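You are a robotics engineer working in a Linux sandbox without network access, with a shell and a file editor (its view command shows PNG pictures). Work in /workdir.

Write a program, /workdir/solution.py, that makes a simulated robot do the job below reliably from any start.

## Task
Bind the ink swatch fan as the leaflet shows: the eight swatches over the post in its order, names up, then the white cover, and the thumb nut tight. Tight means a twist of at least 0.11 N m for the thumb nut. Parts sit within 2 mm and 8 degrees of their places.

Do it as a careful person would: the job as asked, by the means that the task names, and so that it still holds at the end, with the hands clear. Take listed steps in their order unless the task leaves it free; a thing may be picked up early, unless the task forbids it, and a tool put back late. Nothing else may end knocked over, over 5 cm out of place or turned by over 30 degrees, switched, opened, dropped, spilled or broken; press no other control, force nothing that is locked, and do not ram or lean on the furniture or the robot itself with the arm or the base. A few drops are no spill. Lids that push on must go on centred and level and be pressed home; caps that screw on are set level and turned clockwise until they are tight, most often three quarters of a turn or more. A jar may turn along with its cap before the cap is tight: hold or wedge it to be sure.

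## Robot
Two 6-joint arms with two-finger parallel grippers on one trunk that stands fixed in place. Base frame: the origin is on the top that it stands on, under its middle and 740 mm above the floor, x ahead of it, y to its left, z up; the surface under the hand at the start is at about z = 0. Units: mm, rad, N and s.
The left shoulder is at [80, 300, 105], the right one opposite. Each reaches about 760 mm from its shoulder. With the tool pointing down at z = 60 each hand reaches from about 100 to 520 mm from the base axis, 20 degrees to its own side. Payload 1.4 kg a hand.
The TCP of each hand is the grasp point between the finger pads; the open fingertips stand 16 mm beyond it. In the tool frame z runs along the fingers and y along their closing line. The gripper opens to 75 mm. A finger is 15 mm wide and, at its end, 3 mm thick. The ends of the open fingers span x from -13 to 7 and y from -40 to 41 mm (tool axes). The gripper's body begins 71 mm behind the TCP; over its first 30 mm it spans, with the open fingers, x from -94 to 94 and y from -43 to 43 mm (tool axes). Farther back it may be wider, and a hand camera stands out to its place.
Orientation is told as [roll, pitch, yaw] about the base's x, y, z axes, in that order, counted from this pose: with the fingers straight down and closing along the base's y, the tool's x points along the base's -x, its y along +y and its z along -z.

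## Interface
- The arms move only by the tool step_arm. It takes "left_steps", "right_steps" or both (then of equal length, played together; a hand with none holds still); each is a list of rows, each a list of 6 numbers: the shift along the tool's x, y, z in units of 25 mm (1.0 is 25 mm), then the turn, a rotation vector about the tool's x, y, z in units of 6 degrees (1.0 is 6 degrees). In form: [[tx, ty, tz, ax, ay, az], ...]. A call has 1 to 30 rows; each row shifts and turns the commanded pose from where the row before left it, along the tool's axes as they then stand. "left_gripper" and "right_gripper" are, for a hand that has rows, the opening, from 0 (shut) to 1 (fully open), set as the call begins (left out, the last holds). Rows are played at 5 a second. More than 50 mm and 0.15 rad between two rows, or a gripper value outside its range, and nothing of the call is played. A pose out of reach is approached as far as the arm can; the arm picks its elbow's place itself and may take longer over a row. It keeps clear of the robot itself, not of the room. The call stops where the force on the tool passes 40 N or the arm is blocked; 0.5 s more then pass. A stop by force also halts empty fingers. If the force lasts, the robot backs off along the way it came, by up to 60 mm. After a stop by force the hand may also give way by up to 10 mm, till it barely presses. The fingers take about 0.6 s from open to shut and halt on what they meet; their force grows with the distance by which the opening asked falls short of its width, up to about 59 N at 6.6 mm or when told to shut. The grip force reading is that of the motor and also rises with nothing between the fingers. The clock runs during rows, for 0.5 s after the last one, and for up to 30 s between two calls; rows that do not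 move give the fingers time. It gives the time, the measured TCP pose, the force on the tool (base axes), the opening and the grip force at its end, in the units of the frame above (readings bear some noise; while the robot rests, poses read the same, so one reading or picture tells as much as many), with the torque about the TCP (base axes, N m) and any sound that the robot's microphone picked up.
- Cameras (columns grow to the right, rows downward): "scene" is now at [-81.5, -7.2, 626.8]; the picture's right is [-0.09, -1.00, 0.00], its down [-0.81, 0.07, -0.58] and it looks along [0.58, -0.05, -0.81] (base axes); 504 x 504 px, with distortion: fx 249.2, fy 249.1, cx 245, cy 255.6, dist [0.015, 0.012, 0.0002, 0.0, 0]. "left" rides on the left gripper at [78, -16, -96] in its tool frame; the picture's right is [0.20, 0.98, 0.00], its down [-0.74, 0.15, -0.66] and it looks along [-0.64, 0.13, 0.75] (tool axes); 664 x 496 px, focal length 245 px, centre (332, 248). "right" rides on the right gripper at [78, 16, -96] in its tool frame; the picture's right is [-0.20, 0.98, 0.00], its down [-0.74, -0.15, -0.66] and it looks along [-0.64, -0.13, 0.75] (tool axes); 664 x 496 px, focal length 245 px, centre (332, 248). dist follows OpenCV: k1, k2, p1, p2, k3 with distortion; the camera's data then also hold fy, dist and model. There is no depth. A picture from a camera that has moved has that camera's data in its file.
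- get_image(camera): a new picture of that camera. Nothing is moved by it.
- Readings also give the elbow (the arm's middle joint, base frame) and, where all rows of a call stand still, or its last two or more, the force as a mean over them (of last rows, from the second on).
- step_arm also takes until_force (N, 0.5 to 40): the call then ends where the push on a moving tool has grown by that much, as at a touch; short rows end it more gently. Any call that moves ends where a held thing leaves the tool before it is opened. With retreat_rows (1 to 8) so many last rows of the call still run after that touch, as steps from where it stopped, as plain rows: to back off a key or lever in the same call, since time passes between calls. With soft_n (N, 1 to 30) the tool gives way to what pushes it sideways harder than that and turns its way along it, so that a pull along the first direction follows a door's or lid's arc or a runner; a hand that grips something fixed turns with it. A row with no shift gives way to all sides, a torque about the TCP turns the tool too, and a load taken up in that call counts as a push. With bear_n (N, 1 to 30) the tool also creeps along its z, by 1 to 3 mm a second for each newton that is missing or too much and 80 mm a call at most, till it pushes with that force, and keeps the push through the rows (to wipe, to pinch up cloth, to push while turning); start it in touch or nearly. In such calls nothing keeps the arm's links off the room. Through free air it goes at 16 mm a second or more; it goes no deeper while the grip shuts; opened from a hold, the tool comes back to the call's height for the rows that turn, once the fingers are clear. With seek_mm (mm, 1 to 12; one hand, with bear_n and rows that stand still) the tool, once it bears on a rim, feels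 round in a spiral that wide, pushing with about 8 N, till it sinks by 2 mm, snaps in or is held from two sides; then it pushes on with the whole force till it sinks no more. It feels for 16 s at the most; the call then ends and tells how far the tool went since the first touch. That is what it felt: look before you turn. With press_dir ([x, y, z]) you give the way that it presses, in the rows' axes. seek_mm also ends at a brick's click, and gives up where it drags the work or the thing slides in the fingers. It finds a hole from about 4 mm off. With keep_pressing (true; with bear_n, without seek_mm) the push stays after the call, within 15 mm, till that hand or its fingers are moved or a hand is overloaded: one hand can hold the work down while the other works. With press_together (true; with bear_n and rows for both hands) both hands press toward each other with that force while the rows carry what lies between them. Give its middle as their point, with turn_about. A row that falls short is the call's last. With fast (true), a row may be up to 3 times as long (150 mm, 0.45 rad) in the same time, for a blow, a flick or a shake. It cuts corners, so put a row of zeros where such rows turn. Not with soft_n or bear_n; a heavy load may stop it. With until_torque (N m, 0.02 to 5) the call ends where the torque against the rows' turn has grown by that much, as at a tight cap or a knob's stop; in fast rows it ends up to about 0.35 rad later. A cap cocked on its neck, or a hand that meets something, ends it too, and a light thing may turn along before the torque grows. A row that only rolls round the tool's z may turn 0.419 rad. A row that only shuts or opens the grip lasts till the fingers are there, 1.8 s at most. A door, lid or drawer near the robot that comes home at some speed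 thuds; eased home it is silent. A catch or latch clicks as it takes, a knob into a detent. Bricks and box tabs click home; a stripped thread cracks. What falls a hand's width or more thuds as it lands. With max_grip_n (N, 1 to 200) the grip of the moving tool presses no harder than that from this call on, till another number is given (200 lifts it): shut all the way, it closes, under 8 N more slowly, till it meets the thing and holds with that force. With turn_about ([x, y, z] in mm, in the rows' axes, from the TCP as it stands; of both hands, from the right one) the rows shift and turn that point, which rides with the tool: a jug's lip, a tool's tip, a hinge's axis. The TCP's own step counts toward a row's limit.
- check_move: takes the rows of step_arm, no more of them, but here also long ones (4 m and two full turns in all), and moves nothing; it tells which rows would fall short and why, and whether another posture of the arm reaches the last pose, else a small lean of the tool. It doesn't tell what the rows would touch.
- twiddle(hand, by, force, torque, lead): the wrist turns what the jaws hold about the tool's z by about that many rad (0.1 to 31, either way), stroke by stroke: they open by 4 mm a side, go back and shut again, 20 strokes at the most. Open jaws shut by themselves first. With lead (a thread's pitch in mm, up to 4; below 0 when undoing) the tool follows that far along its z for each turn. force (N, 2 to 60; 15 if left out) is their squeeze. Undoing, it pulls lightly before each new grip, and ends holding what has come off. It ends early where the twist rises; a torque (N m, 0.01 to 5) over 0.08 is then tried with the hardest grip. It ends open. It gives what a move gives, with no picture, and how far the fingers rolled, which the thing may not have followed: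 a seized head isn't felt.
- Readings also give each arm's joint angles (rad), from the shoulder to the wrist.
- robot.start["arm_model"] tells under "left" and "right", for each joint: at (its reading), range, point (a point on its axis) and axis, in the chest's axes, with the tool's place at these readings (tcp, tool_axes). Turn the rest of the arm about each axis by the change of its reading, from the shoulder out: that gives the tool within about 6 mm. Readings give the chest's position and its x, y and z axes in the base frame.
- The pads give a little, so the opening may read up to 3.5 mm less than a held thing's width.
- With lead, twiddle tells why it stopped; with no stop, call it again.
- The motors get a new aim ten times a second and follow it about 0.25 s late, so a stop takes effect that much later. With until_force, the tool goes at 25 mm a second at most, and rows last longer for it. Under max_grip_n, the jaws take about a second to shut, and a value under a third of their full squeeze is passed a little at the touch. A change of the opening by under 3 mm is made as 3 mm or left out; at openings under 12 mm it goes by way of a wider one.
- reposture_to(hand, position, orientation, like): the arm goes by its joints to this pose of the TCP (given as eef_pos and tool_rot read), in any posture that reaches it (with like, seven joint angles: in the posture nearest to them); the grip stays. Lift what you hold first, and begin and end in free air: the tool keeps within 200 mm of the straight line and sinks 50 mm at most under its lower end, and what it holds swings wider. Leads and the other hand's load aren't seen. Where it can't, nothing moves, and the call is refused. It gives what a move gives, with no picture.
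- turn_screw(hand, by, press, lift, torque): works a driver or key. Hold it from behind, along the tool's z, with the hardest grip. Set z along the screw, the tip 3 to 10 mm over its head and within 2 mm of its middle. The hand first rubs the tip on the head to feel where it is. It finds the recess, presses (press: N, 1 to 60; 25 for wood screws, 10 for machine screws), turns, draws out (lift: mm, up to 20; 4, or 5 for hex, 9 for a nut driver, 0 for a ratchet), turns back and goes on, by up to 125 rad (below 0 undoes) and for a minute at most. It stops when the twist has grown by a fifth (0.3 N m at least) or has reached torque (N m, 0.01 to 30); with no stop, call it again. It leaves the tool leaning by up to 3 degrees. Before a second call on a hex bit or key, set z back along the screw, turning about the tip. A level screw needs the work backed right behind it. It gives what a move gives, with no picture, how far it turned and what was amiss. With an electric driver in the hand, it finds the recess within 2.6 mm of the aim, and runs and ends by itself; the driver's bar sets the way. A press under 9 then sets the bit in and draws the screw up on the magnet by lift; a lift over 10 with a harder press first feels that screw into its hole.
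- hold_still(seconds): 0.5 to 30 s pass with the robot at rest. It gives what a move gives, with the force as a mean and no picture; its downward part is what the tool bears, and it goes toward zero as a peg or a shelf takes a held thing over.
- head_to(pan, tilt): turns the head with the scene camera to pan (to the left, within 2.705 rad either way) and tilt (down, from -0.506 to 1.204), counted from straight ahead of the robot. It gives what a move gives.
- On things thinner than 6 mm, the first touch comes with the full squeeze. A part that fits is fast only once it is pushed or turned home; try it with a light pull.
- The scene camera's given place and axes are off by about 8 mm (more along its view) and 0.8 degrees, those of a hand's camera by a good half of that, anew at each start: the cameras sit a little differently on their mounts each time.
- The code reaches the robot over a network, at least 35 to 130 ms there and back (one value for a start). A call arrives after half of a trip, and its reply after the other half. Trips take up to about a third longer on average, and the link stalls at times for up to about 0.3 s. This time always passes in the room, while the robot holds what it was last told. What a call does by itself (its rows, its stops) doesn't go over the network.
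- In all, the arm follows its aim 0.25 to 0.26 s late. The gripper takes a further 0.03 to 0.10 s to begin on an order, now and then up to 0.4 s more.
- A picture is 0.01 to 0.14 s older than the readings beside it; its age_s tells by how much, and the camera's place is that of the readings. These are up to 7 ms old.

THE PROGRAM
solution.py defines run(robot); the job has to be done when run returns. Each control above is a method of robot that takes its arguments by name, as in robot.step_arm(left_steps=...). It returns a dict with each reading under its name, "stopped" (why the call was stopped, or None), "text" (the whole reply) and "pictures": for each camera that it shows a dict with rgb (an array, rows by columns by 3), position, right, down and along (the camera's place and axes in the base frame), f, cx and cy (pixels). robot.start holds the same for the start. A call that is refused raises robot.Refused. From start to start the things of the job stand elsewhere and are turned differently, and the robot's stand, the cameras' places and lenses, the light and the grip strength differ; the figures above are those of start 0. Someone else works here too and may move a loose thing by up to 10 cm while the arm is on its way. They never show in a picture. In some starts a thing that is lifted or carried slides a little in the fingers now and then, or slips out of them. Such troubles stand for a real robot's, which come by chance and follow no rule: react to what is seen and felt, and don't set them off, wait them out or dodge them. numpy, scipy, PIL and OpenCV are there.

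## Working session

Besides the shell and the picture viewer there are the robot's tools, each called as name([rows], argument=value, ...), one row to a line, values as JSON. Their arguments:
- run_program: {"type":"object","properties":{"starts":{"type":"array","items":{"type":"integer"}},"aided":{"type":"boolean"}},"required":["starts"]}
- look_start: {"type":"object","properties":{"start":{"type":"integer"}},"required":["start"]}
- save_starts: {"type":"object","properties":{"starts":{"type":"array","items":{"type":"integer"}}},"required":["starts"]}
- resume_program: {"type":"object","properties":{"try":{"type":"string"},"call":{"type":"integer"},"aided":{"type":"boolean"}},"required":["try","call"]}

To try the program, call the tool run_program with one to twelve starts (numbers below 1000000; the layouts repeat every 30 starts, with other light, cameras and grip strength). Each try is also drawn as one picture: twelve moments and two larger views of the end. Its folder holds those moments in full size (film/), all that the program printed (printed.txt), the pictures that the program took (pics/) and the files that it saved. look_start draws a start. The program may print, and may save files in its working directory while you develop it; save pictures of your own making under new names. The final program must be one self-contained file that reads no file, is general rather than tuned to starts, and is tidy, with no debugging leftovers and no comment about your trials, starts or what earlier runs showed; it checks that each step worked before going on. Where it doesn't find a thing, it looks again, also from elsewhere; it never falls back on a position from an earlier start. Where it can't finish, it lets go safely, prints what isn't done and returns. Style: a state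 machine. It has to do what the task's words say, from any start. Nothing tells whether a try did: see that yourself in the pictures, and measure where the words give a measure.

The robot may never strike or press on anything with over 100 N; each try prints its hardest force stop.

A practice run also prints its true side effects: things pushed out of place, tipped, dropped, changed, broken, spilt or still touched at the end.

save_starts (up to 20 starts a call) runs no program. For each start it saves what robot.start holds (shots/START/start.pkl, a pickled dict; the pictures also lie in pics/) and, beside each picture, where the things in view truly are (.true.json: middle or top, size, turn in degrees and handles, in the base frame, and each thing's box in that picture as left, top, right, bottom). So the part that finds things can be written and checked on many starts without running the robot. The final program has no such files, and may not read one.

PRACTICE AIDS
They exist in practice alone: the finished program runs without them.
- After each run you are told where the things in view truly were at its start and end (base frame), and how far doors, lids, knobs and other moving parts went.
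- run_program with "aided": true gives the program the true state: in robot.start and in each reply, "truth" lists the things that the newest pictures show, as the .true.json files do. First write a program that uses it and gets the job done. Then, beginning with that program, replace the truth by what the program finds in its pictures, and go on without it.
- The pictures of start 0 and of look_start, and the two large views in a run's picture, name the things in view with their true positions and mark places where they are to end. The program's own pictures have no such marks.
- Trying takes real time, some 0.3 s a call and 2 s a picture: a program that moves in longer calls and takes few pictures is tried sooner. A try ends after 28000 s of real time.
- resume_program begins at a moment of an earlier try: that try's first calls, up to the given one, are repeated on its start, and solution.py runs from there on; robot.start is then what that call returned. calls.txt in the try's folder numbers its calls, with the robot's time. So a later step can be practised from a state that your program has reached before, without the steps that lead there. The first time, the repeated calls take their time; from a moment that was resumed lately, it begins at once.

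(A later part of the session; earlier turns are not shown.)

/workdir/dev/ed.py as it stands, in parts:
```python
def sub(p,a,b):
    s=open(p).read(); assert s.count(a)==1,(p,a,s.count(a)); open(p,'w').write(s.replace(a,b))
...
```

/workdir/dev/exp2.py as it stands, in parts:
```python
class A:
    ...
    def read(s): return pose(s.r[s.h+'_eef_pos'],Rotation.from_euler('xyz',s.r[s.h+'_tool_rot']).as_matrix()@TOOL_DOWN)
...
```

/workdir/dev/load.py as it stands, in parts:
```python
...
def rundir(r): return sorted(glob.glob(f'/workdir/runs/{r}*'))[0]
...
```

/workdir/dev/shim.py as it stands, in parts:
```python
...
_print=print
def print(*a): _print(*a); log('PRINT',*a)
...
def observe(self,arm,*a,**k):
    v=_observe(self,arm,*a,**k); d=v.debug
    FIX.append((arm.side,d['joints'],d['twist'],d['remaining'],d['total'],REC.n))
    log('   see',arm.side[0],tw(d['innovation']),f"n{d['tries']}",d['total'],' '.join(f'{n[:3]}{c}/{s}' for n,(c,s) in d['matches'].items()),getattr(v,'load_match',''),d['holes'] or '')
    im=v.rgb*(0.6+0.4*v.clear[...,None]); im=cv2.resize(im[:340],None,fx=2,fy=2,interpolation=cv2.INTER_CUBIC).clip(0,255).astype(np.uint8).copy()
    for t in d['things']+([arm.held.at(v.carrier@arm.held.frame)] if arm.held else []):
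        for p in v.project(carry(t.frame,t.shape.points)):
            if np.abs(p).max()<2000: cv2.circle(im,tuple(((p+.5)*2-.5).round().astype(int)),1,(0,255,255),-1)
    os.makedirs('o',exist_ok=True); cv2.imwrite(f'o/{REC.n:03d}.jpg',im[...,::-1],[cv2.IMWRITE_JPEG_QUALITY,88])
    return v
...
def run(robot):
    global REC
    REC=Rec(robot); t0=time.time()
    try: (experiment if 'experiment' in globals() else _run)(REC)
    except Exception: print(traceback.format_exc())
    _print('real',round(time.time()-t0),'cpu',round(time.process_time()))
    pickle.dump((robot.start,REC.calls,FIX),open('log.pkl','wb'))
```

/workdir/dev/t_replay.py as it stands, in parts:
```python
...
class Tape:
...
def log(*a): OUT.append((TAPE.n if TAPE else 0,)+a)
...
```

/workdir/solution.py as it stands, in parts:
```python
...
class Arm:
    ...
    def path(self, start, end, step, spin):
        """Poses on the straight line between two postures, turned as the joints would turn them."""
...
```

```bash
cd /workdir && cat src/d_table.py src/e_plan.py
```

```text
# ---------------------------------------------------------------- what is on the table

PARTS = ORDER + ("nut",)
SURPRISE = floating(6, 1.5)                 # how far off a pose may be if its picture doesn't fit
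ON_POST = spread(0.25, 0.25, 1, 0.2, 0.2, 0.1)
ANY_LEAN = spread(8, 8, 8, 8, 8, 6)
CLOSE_RANGE = 280.0
NO_MATCH = (0, 0, 0, 0)
IN_HAND = spread(1.5, 0.3, 1.2, 0.5, 2, 0.5)    # a part between the pads, in the tool's axes
SLIPPED = spread(8, 0.5, 10, 1, 12, 1)


def pinched(held):
    """A held part's pose in the tool frame, centred between the pads and a plate squared to them."""
    frame = held.frame
    if held.name != "nut":
        side = frame[:3, 1] * np.sign(frame[1, 1])
        frame = nudge(frame, np.r_[0, 0, 0, np.cross(side, (0, 1, 0))])
    return shifted(frame, (0, -frame[1, 3], 0))


def agreement(match):
    """The share of an outline that matches; its ends count on their own, as they fix it lengthwise."""
    hits, count, end_hits, end_count = match
    return min(hits / max(count, 40), 0.1 + end_hits / max(end_count, 10))


def settle(part):
    """Level a part that lies level on the table, the board or its rest; tells whether it does."""
    floors = np.array([0, BOARD_TOP, REST_TOP]) + part.shape.size[2]
    floor = floors[np.abs(floors - part.position[2]).argmin()]
    lean, gap = (10, 4) if part.name == "nut" else (2.5, 1.5)
    level = tilt_of(part.frame) < np.radians(lean) and abs(floor - part.position[2]) < gap
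    if level:
        part.frame = flat_pose(*part.position[:2], floor, yaw_of(part.frame))
    return level


def looks_right(view, part, match, occluders=()):
    return agreement(match) >= 0.6 and colour_share(view, part, occluders) > 0.5


def refit(view, part, occluders):
    """Fit a part that isn't quite where it was thought to be: the best copy of it, with its match."""
    level = [flat_pose(*part.position[:2], floor + part.shape.size[2], yaw_of(part.frame))
             for floor in (BOARD_TOP, REST_TOP, 0)]
    guesses = [(frame, lying(8, 6)) for frame in level] + [(part.frame, ANY_LEAN)]
    fits = []
    for frame, doubt in guesses:
        trial = part.at(frame, doubt)
        match_colours(view, [trial], doubt, False, occluders)
        fits.append((trial, fit_outlines(view, FIXED, [trial], 5, occluders)[1][part.name]))
        if agreement(fits[-1][1]) > 0.8:
            break
    return max(fits, key=lambda fit: agreement(fit[1]))


class Sighting:
    """A fit of a hand camera's pose, and of the landmarks in its view, to a picture."""

    def __init__(self, view, tool, doubt, surprise, table, occluders):
        view.carrier, self.surprise = tool, surprise
        self.things = [thing.at(thing.frame) for thing in table.landmarks()
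                       if view.sees(carry(thing.frame, thing.shape.points)).sum() > 10]
        landmarks = [thing for thing in self.things if thing.doubt is not ROUGHLY and not thing.leans]
        if surprise.any():
            match_colours(view, [thing for thing in landmarks if thing.name != "blocks"],
                          doubt + surprise, True, occluders)
        self.remaining, self.matches = fit_outlines(view, doubt + surprise, landmarks, 8, occluders, tool)
        self.carrier = view.carrier
        self.total = np.sum([NO_MATCH, *self.matches.values()], 0)[:2]
        self.share = self.total[0] / max(self.total[1], 80) - 0.03 * surprise.any()


class Table:
    """The board with its jig, the parts that lie loose and those that are bound."""

    def __init__(self, jig):
        self.place_jig(jig)
        self.loose, self.bound = {}, []
        self.rests = {}         # the plates as they first lay on their bars
        self.nut = None         # once it is on the post
        self.scores = {}        # of the finds that await a closer look
        self.rejected = []      # finds that a closer look didn't bear out

    def place_jig(self, jig):
        self.jig = flat_pose(*jig[:2, 3], BACK_TOP, yaw_of(jig))
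        self.board = Thing("board", shifted(self.jig, (BOARD_TOP - BACK_TOP) * UP), lying(0.3, 0.05))
        self.blocks = Thing("blocks", shifted(self.jig, (BLOCK_TOP - BACK_TOP) * UP), FIXED)
        self.back = Thing("back", self.jig, lying(0.2, 0.1))
        self.post = carry(self.jig, (HOLE_AT, 0, POST_TOP - BACK_TOP))

    @property
    def top(self):
        """The uppermost plate in the jig."""
        return self.bound[-1] if self.bound else self.back

    def solids(self):
        return [self.back, *self.bound, *self.loose.values()] + [self.nut] * bool(self.nut)

    def landmarks(self):
        return [self.board, self.blocks, self.top, *self.loose.values()] + [self.nut] * bool(self.nut)

    def behind_board(self, points):
        """How far points lie beyond the board's far edge, where the leaflet stands."""
        return (points - self.jig[:3, 3]) @ self.jig[:3, 1] * np.sign(self.jig[0, 1]) - BOARD_WIDTH / 2

    def heights(self, points, without=None):
        """The height of whatever stands at each point, with some room around it."""
        along, across = np.abs(carry(inverse(self.jig), points)[..., :2]).T
        local = carry(inverse(self.jig), points)[..., :2]
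        layers = [BOARD_TOP * ((along < BOARD_LENGTH / 2 + 2) & (across < BOARD_WIDTH / 2 + 2)),
                  self.top.position[2] * ((along < 68) & (across < 27)),
                  POST_TOP * (np.hypot(local[:, 0] - HOLE_AT, across) < 8),
                  PIN_TOP * (np.hypot(local[:, 0] - PIN_AT[0], across - PIN_AT[1]) < 8),
                  np.clip((self.behind_board(points) - LEAFLET_GAP) / np.tan(LEAFLET_LEAN), 0, LEAFLET_HEIGHT)]
        layers += [REST_TOP * rest.covers(points, (-20, -4)) for rest in self.rests.values()]
        layers += [thing.position[2] * thing.covers(points, 4)
                   for thing in self.loose.values() if thing.name != without]
        return np.max(layers, 0)

    def find_missing(self, view):
        """Search a picture for the parts that aren't bound and whose places aren't known."""
        for name in sorted(PARTS[len(self.bound):], key=lambda name: name in PALE):
            if name in self.loose and self.loose[name].doubt is not ROUGHLY:
                continue
            taken = [thing for thing in self.solids() if thing.name != name]
            taken += [thing for thing in self.rejected if thing.name == name]
            height = (BOARD_TOP if name == "nut" else REST_TOP) + SHAPES[name].size[2]
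            points = grid(*(np.arange(middle + low, middle + high, CELL) for middle, (low, high)
                            in zip(self.jig[:2, 3], ((-270, 175), (-430, 430)))), height)
            score, frame = search_plane(view, name, points, taken)
            log("find", name, round(score, 2), frame[:2, 3])
            if score > self.scores.get(name, 0.3):
                self.scores[name] = score
                self.loose[name] = Thing(name, frame, ROUGHLY)

    def note(self, part):
        self.loose[part.name] = part
        if part.doubt is not ROUGHLY and part.name != "nut" and part.position[2] > REST_TOP:
            self.rests.setdefault(part.name, part.at(part.frame))

    def doubt(self, name):
        if name in self.loose:
            self.loose[name].doubt = ROUGHLY

    def reject(self, name):
        self.scores.pop(name, None)
        if name in self.loose:
            self.rejected.append(self.loose.pop(name))

    def swap_pale(self):
        """The grey swatch and the cover have been taken for each other."""
        places = [self.loose.pop(name, None) for name in PALE]
        for name, place in zip(PALE[::-1], places):
            if place and name in PARTS[len(self.bound):]:
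                self.loose[name] = Thing(name, place.frame, ROUGHLY)
                self.scores[name] = 1.0

    def scene_view(self, picture):
        """A later scene picture, lined up on the board."""
        view = View(picture)
        view.balance(self.board, self.solids())
        fit_outlines(view, floating(8, 0.8), [self.board.at(self.board.frame)], 8, self.solids())
        return view

    def accept(self, view, seat):
        """Count a part as bound if a picture shows it at its place."""
        is_nut = seat.name == "nut"
        seen = seat.at(shifted(seat.frame, 5 * is_nut * UP), ON_POST if is_nut else lying(1, 1))
        _, matches = fit_outlines(view, FIXED, [seen], 5)
        shift, turned = np.split(twist_between(seat.frame, seen.frame), 2)
        log("accept", matches, colour_share(view, seen), is_nut or shows_print(view, seen), shift, np.degrees(turned))
        hits, count = matches[seat.name][:2]
        if not (hits > 0.5 * max(count, 50) and colour_share(view, seen) > 0.5
                and np.linalg.norm(shift[:2]) < 2.5 and abs(turned[2]) < np.radians(4)
                and (is_nut or shows_print(view, seen) == (seat.name != "cover"))):
            return False
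        if is_nut:
            self.nut = seen
        else:
            seat.frame = flat_pose(*seen.position[:2], seat.position[2], yaw_of(seen.frame))
            self.bound.append(seat)
        return True

    def observe(self, arm):
        """Take a hand picture and fit to it the load, the arm's error and the things in view."""
        view = arm.view()
        doubt = arm.error.advance(arm.joints)
        view.carrier = arm.tool
        view.balance(self.board, self.solids() + arm.loads)
        if arm.held:
            self.fit_load(arm, view)
        occluders = self.solids() + arm.loads
        fits = []
        for surprise in (0 * SURPRISE, SURPRISE):
            fits.append(Sighting(view, arm.tool, doubt, surprise, self, occluders))
            if fits[-1].share > 0.8:
                break
        best = max(fits, key=lambda fit: fit.share)
        view.carrier = best.carrier
        view.debug = dict(total=best.total, matches=best.matches, innovation=twist_between(arm.tool, view.carrier), tries=len(fits), things=best.things, joints=arm.joints, twist=twist_between(arm.read_pose, view.carrier), remaining=best.remaining, doubt=doubt, holes={})
        if best.share < 0.5:
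            return view
        view.seen.add("table")
        arm.error.learn(twist_between(arm.read_pose, view.carrier), doubt, best.surprise, best.remaining)
        for thing in best.things:
            match = best.matches.get(thing.name, NO_MATCH)
            if self.nut and thing.name == "nut" and looks_right(view, thing, match):
                self.nut.frame = flat_pose(*self.post[:2], thing.position[2], 0)
                view.seen.add("nut")
            elif thing.name in self.loose and np.linalg.norm(thing.position - view.eye) < CLOSE_RANGE:
                self.update(view, thing, match, occluders)
        if "mixed up" in view.seen:
            self.swap_pale()
        return view

    def update(self, view, part, match, occluders):
        """Take in what a picture shows at a loose part's place."""
        stored = self.loose[part.name]
        if not looks_right(view, part, match, occluders):
            in_view = find_edges(view, stored, 1, occluders)[0]
            if len(in_view) < 0.5 * stored.shape.rim.sum() or stored.shape.ends[in_view].sum() < 10:
                return
            part, match = refit(view, stored, occluders)
            log("refit", part.name, match, looks_right(view, part, match, occluders), tw(twist_between(stored.frame, part.frame)))
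        self.scores.pop(part.name, None)
        found = looks_right(view, part, match, occluders)
        part.doubt = CLOSELY if settle(part) else ABOUT
        if part.name != "nut":
            if found:
                self.read_face(view, part, occluders)
        elif not (found and part.doubt is CLOSELY):
            part = self.leaning_nut(view, stored) if len(self.bound) == len(ORDER) else None
            found = part is not None
        if found:
            self.note(part)
            view.seen.add(part.name)
        else:
            self.doubt(stored.name)

    def leaning_nut(self, view, nut):
        """A stand-in for a nut that shows its colour but doesn't lie level; None if it isn't there."""
        middle = brass_patch(view, nut.position - NUT_HEAD / 2 * UP)
        if middle is None:
            return None
        ring = np.pad(round_edge(0, NUT_RADIUS + 3, 1, 36)[0], ((0, 0), (0, 1)))
        for _ in range(2):
            heights = self.heights(middle + ring, "nut")
            if not nut.leans:
                sight = middle - view.eye
                middle = view.eye + sight * (heights.min() + NUT_RADIUS - view.eye[2]) / sight[2]
        slope = (heights - heights.mean()) @ ring
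        return nut.at(flat_pose(*middle + NUT_HEAD / 2 * UP, np.arctan2(slope[1], slope[0])), LEANING)

    @staticmethod
    def read_face(view, plate, occluders):
        """Make sure that a swatch shows its name and the cover none, and weigh up the hole's end."""
        printed = shows_print(view, plate, occluders)
        view.debug["holes"][plate.name] = (printed, round(float(hole_evidence(view, plate, occluders)), 2))
        if plate.hole_known or printed == (plate.name != "cover"):
            clue = plate.hole_clue + hole_evidence(view, plate, occluders)
            plate.hole_clue = min(abs(clue), 1.0)
            if clue < 0:
                plate.frame = plate.frame @ HALF_TURN
        elif plate.name in PALE and printed == (plate.name == "cover"):
            view.seen.add("mixed up")

    @staticmethod
    def fit_load(arm, view):
        """Fit the held part, which may have slid or tipped between the pads."""
        close, tool = view.with_fingers(), view.carrier
        if arm.held.leans:
            if brass_patch(close, carry(tool @ arm.held.frame, -NUT_HEAD / 2 * UP)) is not None:
                view.seen.add("load")
            return
        for coarse in (False, True):
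            load = arm.held.at(tool @ pinched(arm.held), in_axes(tool, IN_HAND))
            if coarse:
                match_colours(close, [load], in_axes(tool, SLIPPED), False)
            _, matches = fit_outlines(close, FIXED, [load], 5)
            view.load_match = matches[load.name], round(colour_share(close, load), 2)
            if looks_right(close, load, matches[load.name]):
                arm.held.frame = inverse(close.carrier) @ load.frame
                view.seen.add("load")
                return


def survey(picture):
    """Map the table from a scene picture; None if the jig isn't in it."""
    view = View(picture)
    ahead = grid(np.arange(260.0, 380.0, 8), np.arange(-100.0, 100.0, 8), BOARD_TOP).reshape(-1, 3)
    view.board_colour = lit_colour(view.sample(view.project(ahead)))
    score, frame = search_plane(view, "back", grid(np.arange(140, 500, CELL), np.arange(-260, 260, CELL), BACK_TOP))
    if score < 0.3:
        return None
    back = Thing("back", frame, lying(3, 3))
    fit_outlines(view, FIXED, [back], 2)
    table = Table(back.frame)
    view.balance(table.board, [back])
    table.find_missing(view)
    for part in table.loose.values():
        part.doubt = lying(3, 3)
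        fit_outlines(view, FIXED, [part], 3, table.solids())
    board = table.board.at(table.board.frame, lying(4, 2))
    parts = [thing.at(thing.frame, lying(5, 3)) for thing in table.loose.values()]
    things = [board, back, *parts]
    _, matches = fit_outlines(view, spread(0.02, 0.02, 12, 0.6, 0.6, 0.01), things, 5, things)
    log("survey", matches)
    table.place_jig(board.frame)
    for part in parts:
        part.doubt = ABOUT if part.name != "nut" and agreement(matches[part.name]) > 0.7 else ROUGHLY
        table.note(part)
    return table


# ---------------------------------------------------------------- planning

TRAVEL_HEIGHT = 63.0        # of the fingertips and the load, over the post
THREADING_HOLD = 40.0       # where along a plate it is held for threading: beside its hole
PITCHES = np.radians([0, -8, -15, -22, -29])
CARRYING_PITCHES = np.radians([0, -15, -29, 15, 29])
ALL_ROUND = np.radians(np.arange(0, 360, 15))
FINGER_ENDS = np.array([(x, y, 16.0) for x in (-4.2, 7) for y in (-20, 20)])


def clear_opening(name):
    return grip_width(name) + 14


def gripper_points(name):
    """Points on the gripper's underside, from shut on a part to opened around it."""
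    inner, outer = grip_width(name) / 2 + 1, clear_opening(name) / 2 + 3
    fingers = [(x, side * y, z) for z in np.arange(16, -63, -6.0) for side in (1, -1)
               for x in np.linspace(-4.2 - 0.9 * (16 - z), 7 + 0.1 * (16 - z), 2 + int((16 - z) / 8))
               for y in (inner, outer + 0.25 * (16 - z))]
    body = grid(np.linspace(-98, 98, 17), np.linspace(-66, 66, 12), -60).reshape(-1, 3)
    return np.vstack([fingers, body])


GRIPPER = {name: gripper_points(name) for name in PARTS}


def raised(tool, held=None):
    """The pose lifted to the height at which the hand travels."""
    points = carry(tool, FINGER_ENDS if held is None else np.vstack([FINGER_ENDS, held.corners()]))
    return shifted(tool, max(TRAVEL_HEIGHT - points[:, 2].min(), 0) * UP)


class Grasp:
    """A way for an arm to hold a part; yaw, pitch and the place along it are in the part's frame."""

    def __init__(self, arm, yaw, pitch, along):
        self.arm, self.pitch, self.along = arm, pitch, along
        self.key = (arm.side, yaw, pitch, along)
        self.spin = turn(yaw * UP) @ turn((0, pitch, 0)) @ TOOL_DOWN

    def tool(self, part):
        """The tool's pose on a part, with the fingers' ends a little past its middle."""
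        middle = NUT_HEAD / 2 if part.name == "nut" else thickness(part.name) / 2
        return part.frame @ pose((self.along, 0, -middle) - self.spin @ (TIP - 3.2 * UP), self.spin)


class Planner:
    """Chooses how to take a part and, if need be, where to lay it out for a better hold."""

    def __init__(self, table, arms):
        self.table, self.arms = table, arms
        self.setbacks = collections.Counter()       # by part and grasp

    def reach_down(self, grasp, part):
        """The tool's pose for a grasp, as deep as what lies under the part lets the fingers go.

        Also gives the room that is left under the fingers' ends; below 0 if they stand short.
        """
        tool = grasp.tool(part)
        ends = carry(tool, FINGER_ENDS * (1, grip_width(part.name) / PLATE_WIDTH, 1))
        room = (ends[:, 2] - self.table.heights(ends, part.name)).min()
        return shifted(tool, max(-room, 0) * UP), room

    def clear(self, tool, name):
        """Whether the hand touches nothing at a pose, but for the named part."""
        points = carry(tool, GRIPPER[name])
        return (points[:, 2] > self.table.heights(points, name) - 1.5).all()

    def lookout(self, point, variant):
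        """An arm and a pose from which its camera sees a point; each variant gives another view."""
        options = []
        for arm in self.arms:
            for back, pitch in itertools.product((0, 50, 100), PITCHES):
                over = arm.pointing(np.r_[point[:2], (105, 80, 130)[variant]], pitch, (0, 0.9, -0.9)[variant])
                tool = shifted(over, back * arm.pointing(point)[:3, 0])
                score = min(arm.solve(tool)[1], 0.2) + 0.2 * pitch - 0.001 * back
                options.append((score + 1e-5 * arm.outside * point[1] - (not self.clear(tool, "red")), arm, tool))
        return max(options, key=lambda option: option[0])[1:]

    def roll_range(self, arm):
        """The least and the greatest roll that an upright hand can take at the nut."""
        def furthest(rolls):
            free = [arm.solve(arm.pointing(self.table.post + 15 * UP, 0, roll))[1] > 0.08 for roll in rolls]
            return rolls[max(np.argmin(free + [False]) - 1, 0)]

        return [furthest(side * np.arange(0.6, 1.85, 0.1)) for side in (-1, 1)]

    def freedom(self, grasp, part):
        """The arm's margin to its limits at and over a grasp; below 0 if the hand would collide."""
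        margin = grasp.arm.solve(grasp.tool(part))[1]
        if margin < 0:
            return margin
        tool = self.reach_down(grasp, part)[0]
        hold = -carry(inverse(part.frame) @ tool, FINGER_ENDS)[:, 2].min()
        if hold < 0.5 * part.shape.side or not self.clear(tool, part.name):
            return -1.0
        return min(margin, grasp.arm.solve(raised(tool))[1])

    def seat(self, name):
        """A part at its place in the jig."""
        base = self.table.jig @ pose((HOLE_AT * (name == "nut"), 0, 0))
        top = self.table.top.position[2] + SHAPES[name].size[2]
        return Thing(name, flat_pose(*base[:2, 3], top, yaw_of(base)), lying(0.6, 0.6), 1.0)

    def threading_grasps(self, name):
        """Holds that keep the hole in the camera's view, with their margins at the post."""
        seat = self.seat(name)
        if name == "nut":
            margins = {arm: min(arm.solve(arm.pointing(seat.position + lift * UP, 0, roll))[1]
                                for roll in (-0.8, 0, 0.8) for lift in (0, 35)) for arm in self.arms}
            return [(margins[arm], Grasp(arm, yaw, 0, 0)) for arm in self.arms for yaw in ALL_ROUND]
        grasps = [Grasp(arm, np.pi, pitch, THREADING_HOLD) for arm in self.arms for pitch in PITCHES]
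        rated = [(min(grasp.arm.solve(tool)[1] for tool in (grasp.tool(seat), raised(grasp.tool(seat)))),
                  grasp) for grasp in grasps]
        return [(margin, grasp) for margin, grasp in rated if margin > 0]

    def best(self, rated_grasps, part, least):
        """The grasp that suits a part best, of those with a margin of at least `least`."""
        best_score, best_grasp = -np.inf, None
        for margin, grasp in rated_grasps:
            if margin >= least:
                margin = min(margin, self.freedom(grasp, part))
            score = (min(margin, 0.25) - 0.25 * abs(grasp.pitch) - 0.001 * abs(grasp.along)
                     - 0.03 * self.setbacks[part.name, grasp.key])
            if margin >= least and score > best_score:
                best_score, best_grasp = score, grasp
        return best_grasp

    def free_places(self, name):
        """Poses at which a part can lie on the bare board, those nearest the jig first."""
        jig, (length, width, height) = self.table.jig, SHAPES[name].size
        outline = grid(np.linspace(-length / 2 - 3, length / 2 + 3, 11),
                       np.linspace(-width / 2 - 6, width / 2 + 6, 5), 0).reshape(-1, 3)
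        inner = (np.abs(outline[:, :2]) < (0.45 * length, 0.45 * width)).all(1)
        centres = carry(jig, grid(np.arange(-140, 141, 20.0), np.arange(-110, 111, 10.0), 0)).reshape(-1, 3)
        places = []
        for yaw in yaw_of(jig) + ALL_ROUND:
            points = centres[:, None] + outline @ turn(yaw * UP).T
            heights = self.table.heights(points.reshape(-1, 3), name).reshape(len(centres), -1)
            free = (heights <= BOARD_TOP).all(1) & (heights[:, inner] == BOARD_TOP).all(1)
            places += [flat_pose(*centre[:2], BOARD_TOP + height, yaw) for centre in centres[free]]
        return sorted(places, key=lambda place: np.linalg.norm(place[:2, 3] - jig[:2, 3] + (80, 0)))

    def place_for(self, arm):
        """A free place where an arm can lay down its load as it holds it, or None."""
        for place in self.free_places(arm.held.name):
            tool = place @ inverse(arm.held.frame)
            if arm.solve(tool)[1] > 0.1 and self.clear(shifted(tool, 5 * UP), arm.held.name):
                return place
        return None

    def plan(self, part):
        """A grasp and where to lay the part out, or None for straight to the post; else None."""
        threading = self.threading_grasps(part.name)
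        yaws = ALL_ROUND if part.name == "nut" and not part.leans else (0, np.pi)
        carrying = [Grasp(arm, yaw, pitch, along) for arm in self.arms for yaw in yaws
                    for pitch in CARRYING_PITCHES for along in ([0] if part.name == "nut" else (0, -35, 35))]
        carrying = [(self.freedom(grasp, part), grasp) for grasp in carrying]
        for least in (0.15, 0.08, 0.03):
            grasp = not part.leans and self.best(threading, part, least)
            if grasp:
                return grasp, None
            if any(max([0] + [margin for margin, _ in rated]) < least for rated in (threading, carrying)):
                continue
            for place in self.free_places(part.name):
                laid = part.at(place)
                grasp = self.best(threading, laid, least) and self.best(carrying, laid, least)
                if grasp:
                    return grasp, place
        return None
```

```bash
cd /workdir && cat src/f_job.py; cat dev/build.sh dev/t_replay.py dev/p.sh dev/q.sh dev/ed.py
```

```text
# ---------------------------------------------------------------- the job

GRIP_FORCE = 25.0
TURNING_FORCE = 35.0    # the pads slip on the nut at well over the twist asked for
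TIGHT = 0.16            # N m beyond the wrist's friction; the task asks for 0.11
THREAD_PITCH = 1.0
PRESS_DEPTH = 3.0       # how far a command goes into a surface to keep a light push on it
MAX_ATTEMPTS, MAX_TOUCHES, MAX_STROKES = 12, 14, 30
HEAD_POSES = ((0.0, 0.95), (0.45, 0.95), (-0.45, 0.95), (0.0, 0.7))
LOOKOUTS = ((-30, -190), (40, -150), (30, 220), (-40, 160))     # from the jig
FAR_LOOKOUTS = ((-110, 0), (40, 0), (-90, -300), (70, -300), (70, 320), (-90, 320))


class Job:
    """A state machine: each state is a method that returns the next one, or None at the end."""

    def __init__(self, robot):
        self.robot = robot
        self.arms = [Arm(robot, "left"), Arm(robot, "right")]
        self.arm = self.arms[0]     # the one at work
        self.table = self.planner = self.grasp = self.place = None
        self.attempts = dict.fromkeys(PARTS, 0)
        self.strokes = []           # the wrist's twist as read along each stroke on the nut
        self.tight = False

    @property
    def name(self):
        """The part that is next."""
        return PARTS[len(self.table.bound)]

    @property
    def part(self):
        return self.table.loose.get(self.name)

    def attempt(self):
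        """Count another attempt at the next part; False when there have been too many."""
        self.attempts[self.name] += 1
        return self.attempts[self.name] <= MAX_ATTEMPTS

    def step(self, state):
        try:
            return state()
        except (Interrupted, self.robot.Refused) as reason:
            print(f"{state.__name__}: {reason}")
            if state == self.give_up:
                return self.report
            return self.recover if self.table and self.attempt() else self.give_up

    # ------------------------------------------------------------ moves and looks

    def travel(self, arm, tool, **options):
        """Go up, across and down to a pose, with the other arm out of the way."""
        for other in self.arms:
            if other is not arm and np.linalg.norm(other.tool[:2, 3] - tool[:2, 3]) < 330:
                self.park(other)
        self.arm = arm
        arm.arrive(raised(arm.tool, arm.held), raised(tool, arm.held), tool, **options)

    def park(self, arm):
        home = pose((230, 440 * arm.outside, 140), TOOL_DOWN)
        if np.linalg.norm(arm.tool[:3, 3] - home[:3, 3]) > 30:
            arm.move(shifted(raised(arm.tool), 15 * UP), home, step=35)

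    def look_at(self, point, variant=0):
        """Look at a point on the table with a hand camera; other variants look from elsewhere."""
        arm, tool = self.planner.lookout(point, variant)
        self.travel(arm, tool, opening=FULL_OPENING)
        return self.table.observe(arm)

    def look_from_above(self):
        for arm in self.arms:
            self.park(arm)
        return self.robot.get_image(camera="scene")["pictures"]["scene"]

    def check_load(self):
        """Look at the held part; interrupts the state if it is gone or can't be made out."""
        if not (self.arm.holds() and any("load" in self.table.observe(self.arm).seen for _ in range(2))):
            raise Interrupted(f"the {self.name} part isn't as it was in the fingers")

    def release(self):
        self.arm.grip(clear_opening(self.name))
        self.arm.held = None
        self.arm.move(raised(self.arm.tool))

    def on_board(self):
        """The tool's pose that holds the load just over its place on the board."""
        tool = self.place @ inverse(self.arm.held.frame)
        return shifted(tool, max(BOARD_TOP + 1 - carry(tool, FINGER_ENDS)[:, 2].min(), 0) * UP)

    def on_post(self, bottom, aim=(0, 0, 0)):
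        """The tool's pose that holds the load level around the post, its underside at a height."""
        held, seat = self.arm.held, self.planner.seat(self.name).frame
        seat = shifted(seat, aim + (bottom + held.shape.size[2] - seat[2, 3]) * UP)
        if self.name == "nut":
            seat = flat_pose(*seat[:3, 3], yaw_of(self.arm.pointing(seat[:3, 3]) @ held.frame))
        return seat @ inverse(held.frame)

    def miss(self):
        """Where the load's hole opens, counted from the top of the post."""
        load = self.arm.loads[0]
        mouth = carry(load.frame, (HOLE_AT * (load.name != "nut"), 0, -load.shape.size[2]))
        return mouth - self.table.post

    # ------------------------------------------------------------ finding things

    def survey(self):
        """Map the table with the scene camera."""
        for pan, tilt in HEAD_POSES:
            self.robot.head_to(pan=pan, tilt=tilt)
            self.table = survey(self.look_from_above())
            if self.table:
                self.planner = Planner(self.table, self.arms)
                return self.calibrate
        return self.give_up

    def calibrate(self):
        """Look over the board with both hands, which shows how far their readings are off."""
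        for offset in LOOKOUTS:
            self.table.find_missing(self.look_at(self.table.jig[:3, 3] + (*offset, 0)))
        return self.locate

    def locate(self):
        """Make sure that a hand camera has seen the next part and which end has the hole."""
        for variant in range(3):
            if self.part is None or self.part.known:
                break
            self.look_at(self.part.position, variant)
        if self.part and self.part.known:
            return self.plan
        self.table.reject(self.name)
        return self.search

    def search(self):
        """Look for a part that isn't where it was: from above, then with the hands."""
        if not self.attempt():
            return self.give_up
        self.table.find_missing(self.table.scene_view(self.look_from_above()))
        for offset in LOOKOUTS + FAR_LOOKOUTS:
            if self.part:
                return self.locate
            self.table.find_missing(self.look_at(self.table.jig[:3, 3] + (*offset, 0)))
        self.table.rejected.clear()
        return self.locate

    # ------------------------------------------------------------ carrying

    def plan(self):
        """Choose a grasp, and a place to lay the part out if it can't go straight to the post."""
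        if not self.attempt():
            return self.give_up
        plan = self.planner.plan(self.part)
        if plan is None:
            self.table.doubt(self.name)
            return self.locate
        self.grasp, self.place = plan
        log("plan", self.name, self.grasp.arm.side, round(np.degrees(self.grasp.pitch)), self.grasp.along, None if self.place is None else (self.place[:3, 3], round(np.degrees(yaw_of(self.place)))))
        return self.pick

    def pick(self):
        """Bring the fingers beside the part, shut them and lift it."""
        arm, planned = self.grasp.arm, self.part
        normal = planned.frame[:3, 2]
        self.planner.setbacks[self.name, self.grasp.key] += 1
        self.travel(arm, shifted(self.planner.reach_down(self.grasp, planned)[0], 22 * normal),
                    opening=clear_opening(self.name))
        for approach in range(5):
            seen = self.name in self.table.observe(arm).seen
            if not seen:
                self.table.doubt(self.name)
            if not (seen and self.part.resembles(planned)):
                arm.move(raised(arm.tool))
                return self.locate
            tool, room = self.planner.reach_down(self.grasp, self.part)
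            miss = twist_between(arm.tool, shifted(tool, 5 * normal))
            if np.linalg.norm(miss[:3]) < 2.2 and np.linalg.norm(miss[3:]) < 0.015:
                break
            arm.arrive(shifted(tool, 5 * normal))
        else:
            raise Interrupted(f"the hand doesn't get to the {self.name} part")
        arm.sink(shifted(tool, -PRESS_DEPTH * (room < 0.5) * UP))
        arm.grip(0, rows=5, max_grip_n=GRIP_FORCE)
        log("grip", approach, arm.opening, arm.reading("grasp_force"), tw(twist_between(tool, arm.tool)))
        part = self.table.loose.pop(self.name)
        arm.held = part.at(inverse(arm.tool) @ part.frame)
        if arm.holds():
            arm.move(shifted(arm.tool, 25 * UP), step=10)
        self.check_load()
        self.planner.setbacks[self.name, self.grasp.key] -= 1
        log("in hand", arm.held.frame[:3, 3])
        return self.thread if self.place is None else self.lay_out

    def lay_out(self):
        """Lay the part down on the board, to take it again by a better hold."""
        arm = self.arm
        self.travel(arm, shifted(self.on_board(), 12 * UP))
        self.check_load()
        arm.sink(self.on_board())
        self.table.loose[self.name] = arm.held.at(self.place, ROUGHLY)
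        self.release()
        self.table.observe(arm)
        log("laid", self.part and self.part.known, self.part and tw(twist_between(self.place, self.part.frame)))
        return self.locate

    def recover(self):
        """After a stop or a slip: go on with what the hand still holds, or else look for it."""
        arm = self.arm
        if self.table.nut:
            arm.grip(clear_opening("nut"))
            arm.held = None
            arm.move(raised(arm.tool))
            return self.regrip
        if arm.held:
            arm.grip(0, rows=4)
        if arm.holds():
            arm.move(raised(arm.tool, arm.held), step=10)
            if "load" in self.table.observe(arm).seen and self.place is None:
                return self.thread
            self.place = self.planner.place_for(arm)
            return self.give_up if self.place is None else self.lay_out
        near_post = arm.held and np.linalg.norm(self.miss()[:2]) < 30
        self.release()
        return self.confirm if near_post else self.locate

    # ------------------------------------------------------------ binding

    def thread(self):
        """Let the hole down on the post in light touches till it slips over."""
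        arm, is_nut = self.arm, self.name == "nut"
        self.travel(arm, self.on_post(POST_TOP + 9))
        self.check_load()
        bias = np.zeros(3)
        for touch in range(MAX_TOUCHES):
            sweep = 0.25 * np.sqrt(max(touch - 3, 0)) * np.array([np.cos(2.4 * touch), np.sin(2.4 * touch), 0])
            aim = bias + sweep
            if arm.solve(self.on_post(POST_TOP))[1] < 0:
                break
            for _ in range(3):
                arm.arrive(self.on_post(POST_TOP + 4, aim))
                if np.linalg.norm((self.miss() - aim)[:2]) < 1.0:
                    break
            arm.sink(self.on_post(POST_TOP - 7, aim), step=1)
            if -4 < self.miss()[2] < -1.5 and not is_nut:
                arm.sink(self.on_post(POST_TOP - 10, aim), step=1)
            self.check_load()
            miss, lean = self.miss(), tilt_of(arm.loads[0].frame)
            log("touch", miss, "aim", aim, round(np.degrees(lean), 1), arm.reading("ft_force"), arm.held.frame[:3, 3])
            if miss[2] < (-2 if is_nut else -3.5):
                if np.linalg.norm(miss[:2]) < 3 and (is_nut or lean < np.radians(3)):
                    return self.start_nut if is_nut else self.lower
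            elif abs(miss[2]) < 2:
                # The part rests on the post, so its seen height tells how deep the camera misjudges it.
                ray = self.table.post - arm.camera[:3, 3]
                bias += 0.6 * (np.clip(ray * miss[2] / ray[2], -2, 2) - bias)
        self.place = self.planner.place_for(arm)
        return self.give_up if self.place is None else self.lay_out

    def lower(self):
        """Guide the plate down between the pins and let it go just over the stack."""
        arm, stack = self.arm, self.table.top.position[2]
        low = self.on_post(stack)
        arm.sink(shifted(low, (stack + 1 - carry(low, FINGER_ENDS)[:, 2].min()) * UP), step=3)
        self.check_load()
        log("lowered", self.miss()[:2], tw(twist_between(self.planner.seat(self.name).frame, arm.loads[0].frame)), arm.reading("ft_force"))
        if tilt_of(arm.loads[0].frame) > np.radians(5):
            raise Interrupted(f"the {self.name} part is caught on a pin")
        self.release()
        return self.confirm

    def confirm(self):
        """See that the part lies at its place on the post."""
        seat = self.planner.seat(self.name)
        for variant in range(3):
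            view = self.look_at(seat.position, variant) if variant else self.table.observe(self.arm)
            if self.table.accept(view, seat):
                log("bound", tw(twist_between(self.table.jig, seat.frame)))
                return self.regrip if self.table.nut else self.locate
        return self.search

    def start_nut(self):
        """The nut has caught on the thread; from here on it is turned and never lifted."""
        nut = self.arm.loads[0]
        self.table.nut = nut.at(flat_pose(*self.table.post[:2], nut.position[2], 0), ON_POST)
        self.arm.held = None
        self.arm.grip(0, rows=1, max_grip_n=TURNING_FORCE)
        return self.turn_nut

    def turn_nut(self):
        """One clockwise stroke under a light push, cut short when the twist shows the nut tight."""
        arm, post = self.arm, self.table.post
        start = arm.tool
        room = wrap(yaw_of(start) - yaw_of(arm.pointing(post))) - self.planner.roll_range(arm)[0]
        angles = np.linspace(0, room, 2 + int(room / 0.125))
        idle = np.median(sum(self.strokes[:4], []) or [0.1])
        twists = []
        for section in np.array_split(angles, 1 + len(angles) // 7):
            arm.follow([pose(post - (PRESS_DEPTH + THREAD_PITCH * angle / (2 * np.pi)) * UP,
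                             turn(-angle * UP)) @ shifted(start, -post) for angle in section])
            twists.append(arm.reading("torque")[2])
            self.tight = sum(twist > idle + TIGHT for twist in twists) >= 2
            if self.tight:
                break
        log("stroke", round(room, 2), twists, arm.opening, arm.tool[:3, 3] - post, "idle", idle)
        self.strokes.append(twists)
        self.table.nut.frame = shifted(self.table.nut.frame, -THREAD_PITCH * room / (2 * np.pi) * UP)
        arm.grip(clear_opening("nut") + 8, rows=2)
        return self.regrip

    def regrip(self):
        """Turn the open hand back and look at the nut: it is done, or is taken for another stroke."""
        arm, nut = self.arm, self.table.nut
        last_roll = self.planner.roll_range(arm)[1]

        def around(roll, lift=0.0):
            return arm.pointing(nut.position + (TIP[2] - 6 + lift) * UP, 0, roll)

        if np.linalg.norm(arm.tool[:3, 3] - around(0)[:3, 3]) > 12:
            self.travel(arm, around(0, 20), opening=clear_opening("nut") + 8)
        roll = wrap(yaw_of(arm.tool) - yaw_of(around(0)))
        arm.follow([around(r, 3) for r in np.linspace(roll, last_roll, 3 + int((last_roll - roll) / 0.13))])
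        arm.arrive(around(last_roll))
        seen = "nut" in self.table.observe(arm).seen
        gap = nut.position[2] - NUT_HEIGHT - self.table.top.position[2]
        log("nut", seen, round(gap, 1), arm.tool[:3, 3] - around(last_roll)[:3, 3])
        if seen and self.tight and gap < 2:
            return self.finish
        self.tight = False
        if len(self.strokes) >= MAX_STROKES:
            return self.give_up
        arm.grip(0, rows=4, max_grip_n=TURNING_FORCE)
        if abs(arm.opening - grip_width("nut")) > 3:
            raise Interrupted("the nut isn't between the fingers")
        return self.turn_nut

    # ------------------------------------------------------------ ending

    def finish(self):
        for arm in self.arms:
            self.park(arm)
        return self.report

    def give_up(self):
        """Set down what is held, on the board or else on what lies under it, and take the hands away."""
        arm = self.arm
        if arm.holds():
            self.place = self.planner.place_for(arm)
            if self.place is None:
                corners = arm.loads[0].corners()
                drop = (corners[:, 2] - self.table.heights(corners)).min()
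                arm.move(shifted(arm.tool, (3 - drop) * UP), step=5)
            else:
                self.travel(arm, self.on_board())
        arm.grip(FULL_OPENING)
        arm.held = None
        return self.finish

    def report(self):
        left = PARTS[len(self.table.bound):] if self.table else PARTS
        if self.tight:
            print("The fan is bound and its nut is tight.")
        elif self.table and self.table.nut:
            print("Not done: the nut is on the post, but not known to be tight.")
        else:
            print("Not done: these parts are not on the post:", ", ".join(left))


def run(robot):
    job = Job(robot)
    state = job.survey
    while state:
        state = job.step(state)
#!/bin/bash
cd /workdir; cat src/*.py dev/shim.py "$@" > solution.py; python3 -m py_compile solution.py && wc -l solution.py
# replays every state of a run against its recorded replies; usage: t_replay.py run... 
exec(open('/workdir/dev/load.py').read())
class Diverged(Exception): pass
class Tape:
    class Refused(Exception): pass
    def __init__(s,r,n): s.r,s.n=r,n; s.calls,s.files=run_pictures(r)
    def __getattr__(s,name):
        def f(**kw):
            if s.n>=len(s.calls) or s.calls[s.n][0]!=name: raise Diverged(f'{s.n}: {name}')
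            s.n+=1
            if name=='get_image':
                if kw['camera'] not in s.calls[s.n-1][2]['pictures']: raise Diverged(f'{s.n}: camera')
                return Replay(s.r,s.n).get_image(**kw)
            return s.calls[s.n-1][2]
        return f
def upgrade(j):
    if not j.table: return
    t=j.table
    for th in [t.board,t.blocks,t.back,t.nut,*t.bound,*t.loose.values(),*t.rests.values()]+[a.held for a in j.arms]:
        if th is not None and 'hole_known' in th.__dict__: th.hole_clue=1.0*th.__dict__.pop('hole_known')
    if not hasattr(j.planner,'setbacks'): j.planner.setbacks=collections.Counter()
    if j.grasp and not hasattr(j.grasp,'key'): j.grasp.key=0
def sequence(r):
    out=[]
    for l in open(rundir(r)+'/log.txt'):
        w=l.split()
        if len(w)>3 and w[2]=='STATE': out.append((int(w[0][1:]),w[3]))
    return out
TAPE=None; OUT=[]
def log(*a): OUT.append((TAPE.n if TAPE else 0,)+a)
def replay(r,lo=0,hi=10**6,skip=('plan',)):
    global TAPE
    seq=sequence(r)
    for k,(n,name) in enumerate(seq):
        if not lo<=n<=hi or name in skip: continue
        j=load_state(f'{rundir(r)}/s/{n:03d}_{name}.pkl'); upgrade(j)
        TAPE=j.robot=Tape(r,n)
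        for a in j.arms: a.robot=TAPE
        OUT.clear()
        try: nxt=j.step(getattr(j,name)); got=(TAPE.n,nxt.__name__ if nxt else None)
        except Diverged as e: got=('diverged',str(e))
        want=seq[k+1] if k+1<len(seq) else None
        yield n,name,j,got,want
if __name__=='__main__':
    stats=[]
    _lr=looks_right
    def looks_right(view,part,match,occluders=()):
        ok=_lr(view,part,match,occluders); caller=sys._getframe(1).f_code.co_name
        stats.append((caller,part.name,np.array(match),colour_share(view,part,occluders),ok,TAPE.r,TAPE.n)); return ok
    _rf=Table.read_face
    for r in sys.argv[1].split(','):
        for n,name,j,got,want in replay(r,*map(int,sys.argv[2:])):
            if got!=want and want: print(r,n,name,j.name,'got',got,'want',want,[o for o in OUT if o[1] in('refit','accept','brass')][-3:],flush=True)
    pickle.dump(stats,open(f'/workdir/dev/stats_{sys.argv[1][:20]}.pkl','wb'))
#!/bin/bash
# p.sh run : printed without the 'see' lines
grep -v '   see \|STATE' /workdir/runs/$1*/log.txt | tr -s ' ' | sed 's/\[ /[/g; s/ \]/]/g'
#!/bin/bash
# q.sh run from to : log lines of a call range
awk -v a=$2 -v b=$3 '{n=substr($1,2)+0} n>=a && n<=b' /workdir/runs/$1/log.txt | tr -s ' ' | sed 's/\[ /[/g; s/ \]/]/g; s/np.float32//g' | cut -c1-${4:-190}
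def sub(p,a,b):
    s=open(p).read(); assert s.count(a)==1,(p,a,s.count(a)); open(p,'w').write(s.replace(a,b))
def span(p,a,b,new):
    s=open(p).read(); i=s.index(a); j=s.index(b,i) if b else len(s); open(p,'w').write(s[:i]+new+s[j:])
A,B,C,D,E,F=['/workdir/src/'+n+'.py' for n in 'a_geometry b_vision c_arm d_table e_plan f_job'.split()]
```

```bash
cd /workdir && python3 - <<'EOF'
exec(open('dev/ed.py').read())
sub('dev/shim.py',"f'{n[:3]}{c}/{s}' for n,(c,s) in d['matches'].items()","f'{n[:3]}{c}/{s}' for n,(c,s,*_) in d['matches'].items()")
sub('dev/load.py',"for n,(c,s) in d['matches'].items()","for n,(c,s,*_) in d['matches'].items()")
sub('dev/shim.py',"except Exception: print(traceback.format_exc())","except Exception as e: log(traceback.format_exc()); _print('CRASH',repr(e))")
EOF
dev/build.sh
cat > dev/t_smoke.py <<'EOF'
# runs the built solution.py against a recorded run till it diverges
import os,sys,tempfile
exec(open('/workdir/dev/t_replay.py').read().split("if __name__")[0])
r=sys.argv[1]
os.chdir(tempfile.mkdtemp())
ns={'__name__':'solution'}
import types
m=types.ModuleType('solution'); sys.modules['solution']=m
exec(open('/workdir/solution.py').read(),m.__dict__)
t=Tape(r,0); t.__dict__['start']=pickle.load(open(rundir(r)+'/log.pkl','rb'))[0]
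m.run(t)
print(open('log.txt').read()[-1500:] if os.path.exists('log.txt') else '')
EOF
timeout 500 python3 dev/t_smoke.py 017_start1
```

```text
1845 solution.py
CRASH Diverged('246: get_image')
real 17 cpu 18
0.] 0.2 [0.5, 0.3, 1.7] [-40.7    0.29  16.28]
[234 421s] STATE lower brown
[236 423s]    see l [ 0.5  0.2  0.  -0.   0.   0. ] n1 [ 94 109] boa54/54 blo40/55 pur0/0 (array([80, 98, 11, 12]), np.float64(1.0)) 
[236 423s] lowered [-0.46 -0.02] [-0.3 -0.  -0.4 -0.  -0.2  0.2] [0.5, 0.2, 2.8]
[238 426s] STATE confirm brown
[239 426s]    see l [-0.5 -0.9 -0.9  0.  -0.1 -0.1] n2 [195 260] boa59/59 blo69/91 pur67/110  
[239 426s] accept {'brown': array([ 95, 110,  24,  24])} 1.0 True [-0.68 -0.65  0.  ] [-0.  -0.   0.1]
[239 426s] bound [-0.7 -0.7 14.   0.   0.   0.1]
[239 426s] STATE locate grey
[239 426s] STATE plan grey
[239 426s] plan grey right -29 0 (array([196.86, -33.23,  12.  ]), 90)
[239 426s] STATE pick grey
[243 440s]    see r [ 2.3 -0.9 -2.6 -0.6  0.1 -0.1] n1 [500 532] boa130/132 blo63/70 bro92/110 gre105/110 cov110/110  {'grey': (True, 0.48), 'cover': (False, 0.76)}
[245 442s]    see r [ 0.4 -0.1  0.6  0.1 -0.  -0. ] n1 [481 528] boa117/130 blo63/68 bro89/110 gre102/110 cov110/110  {'grey': (True, 0.5), 'cover': (False, 0.59)}
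[246 443s] Traceback (most recent call last):
  File "<string>", line 1842, in run
  File "<string>", line 1838, in _run
  File "<string>", line 1835, in drive
  File "<string>", line 1449, in step
  File "<string>", line 1574, in pick
  File "<string>", line 1803, in observe
  File "<string>", line 1106, in observe
  File "<string>", line 911, in view
  File "<string>", line 1788, in f
  File "<string>", line 9, in f
Diverged: 246: get_image
```

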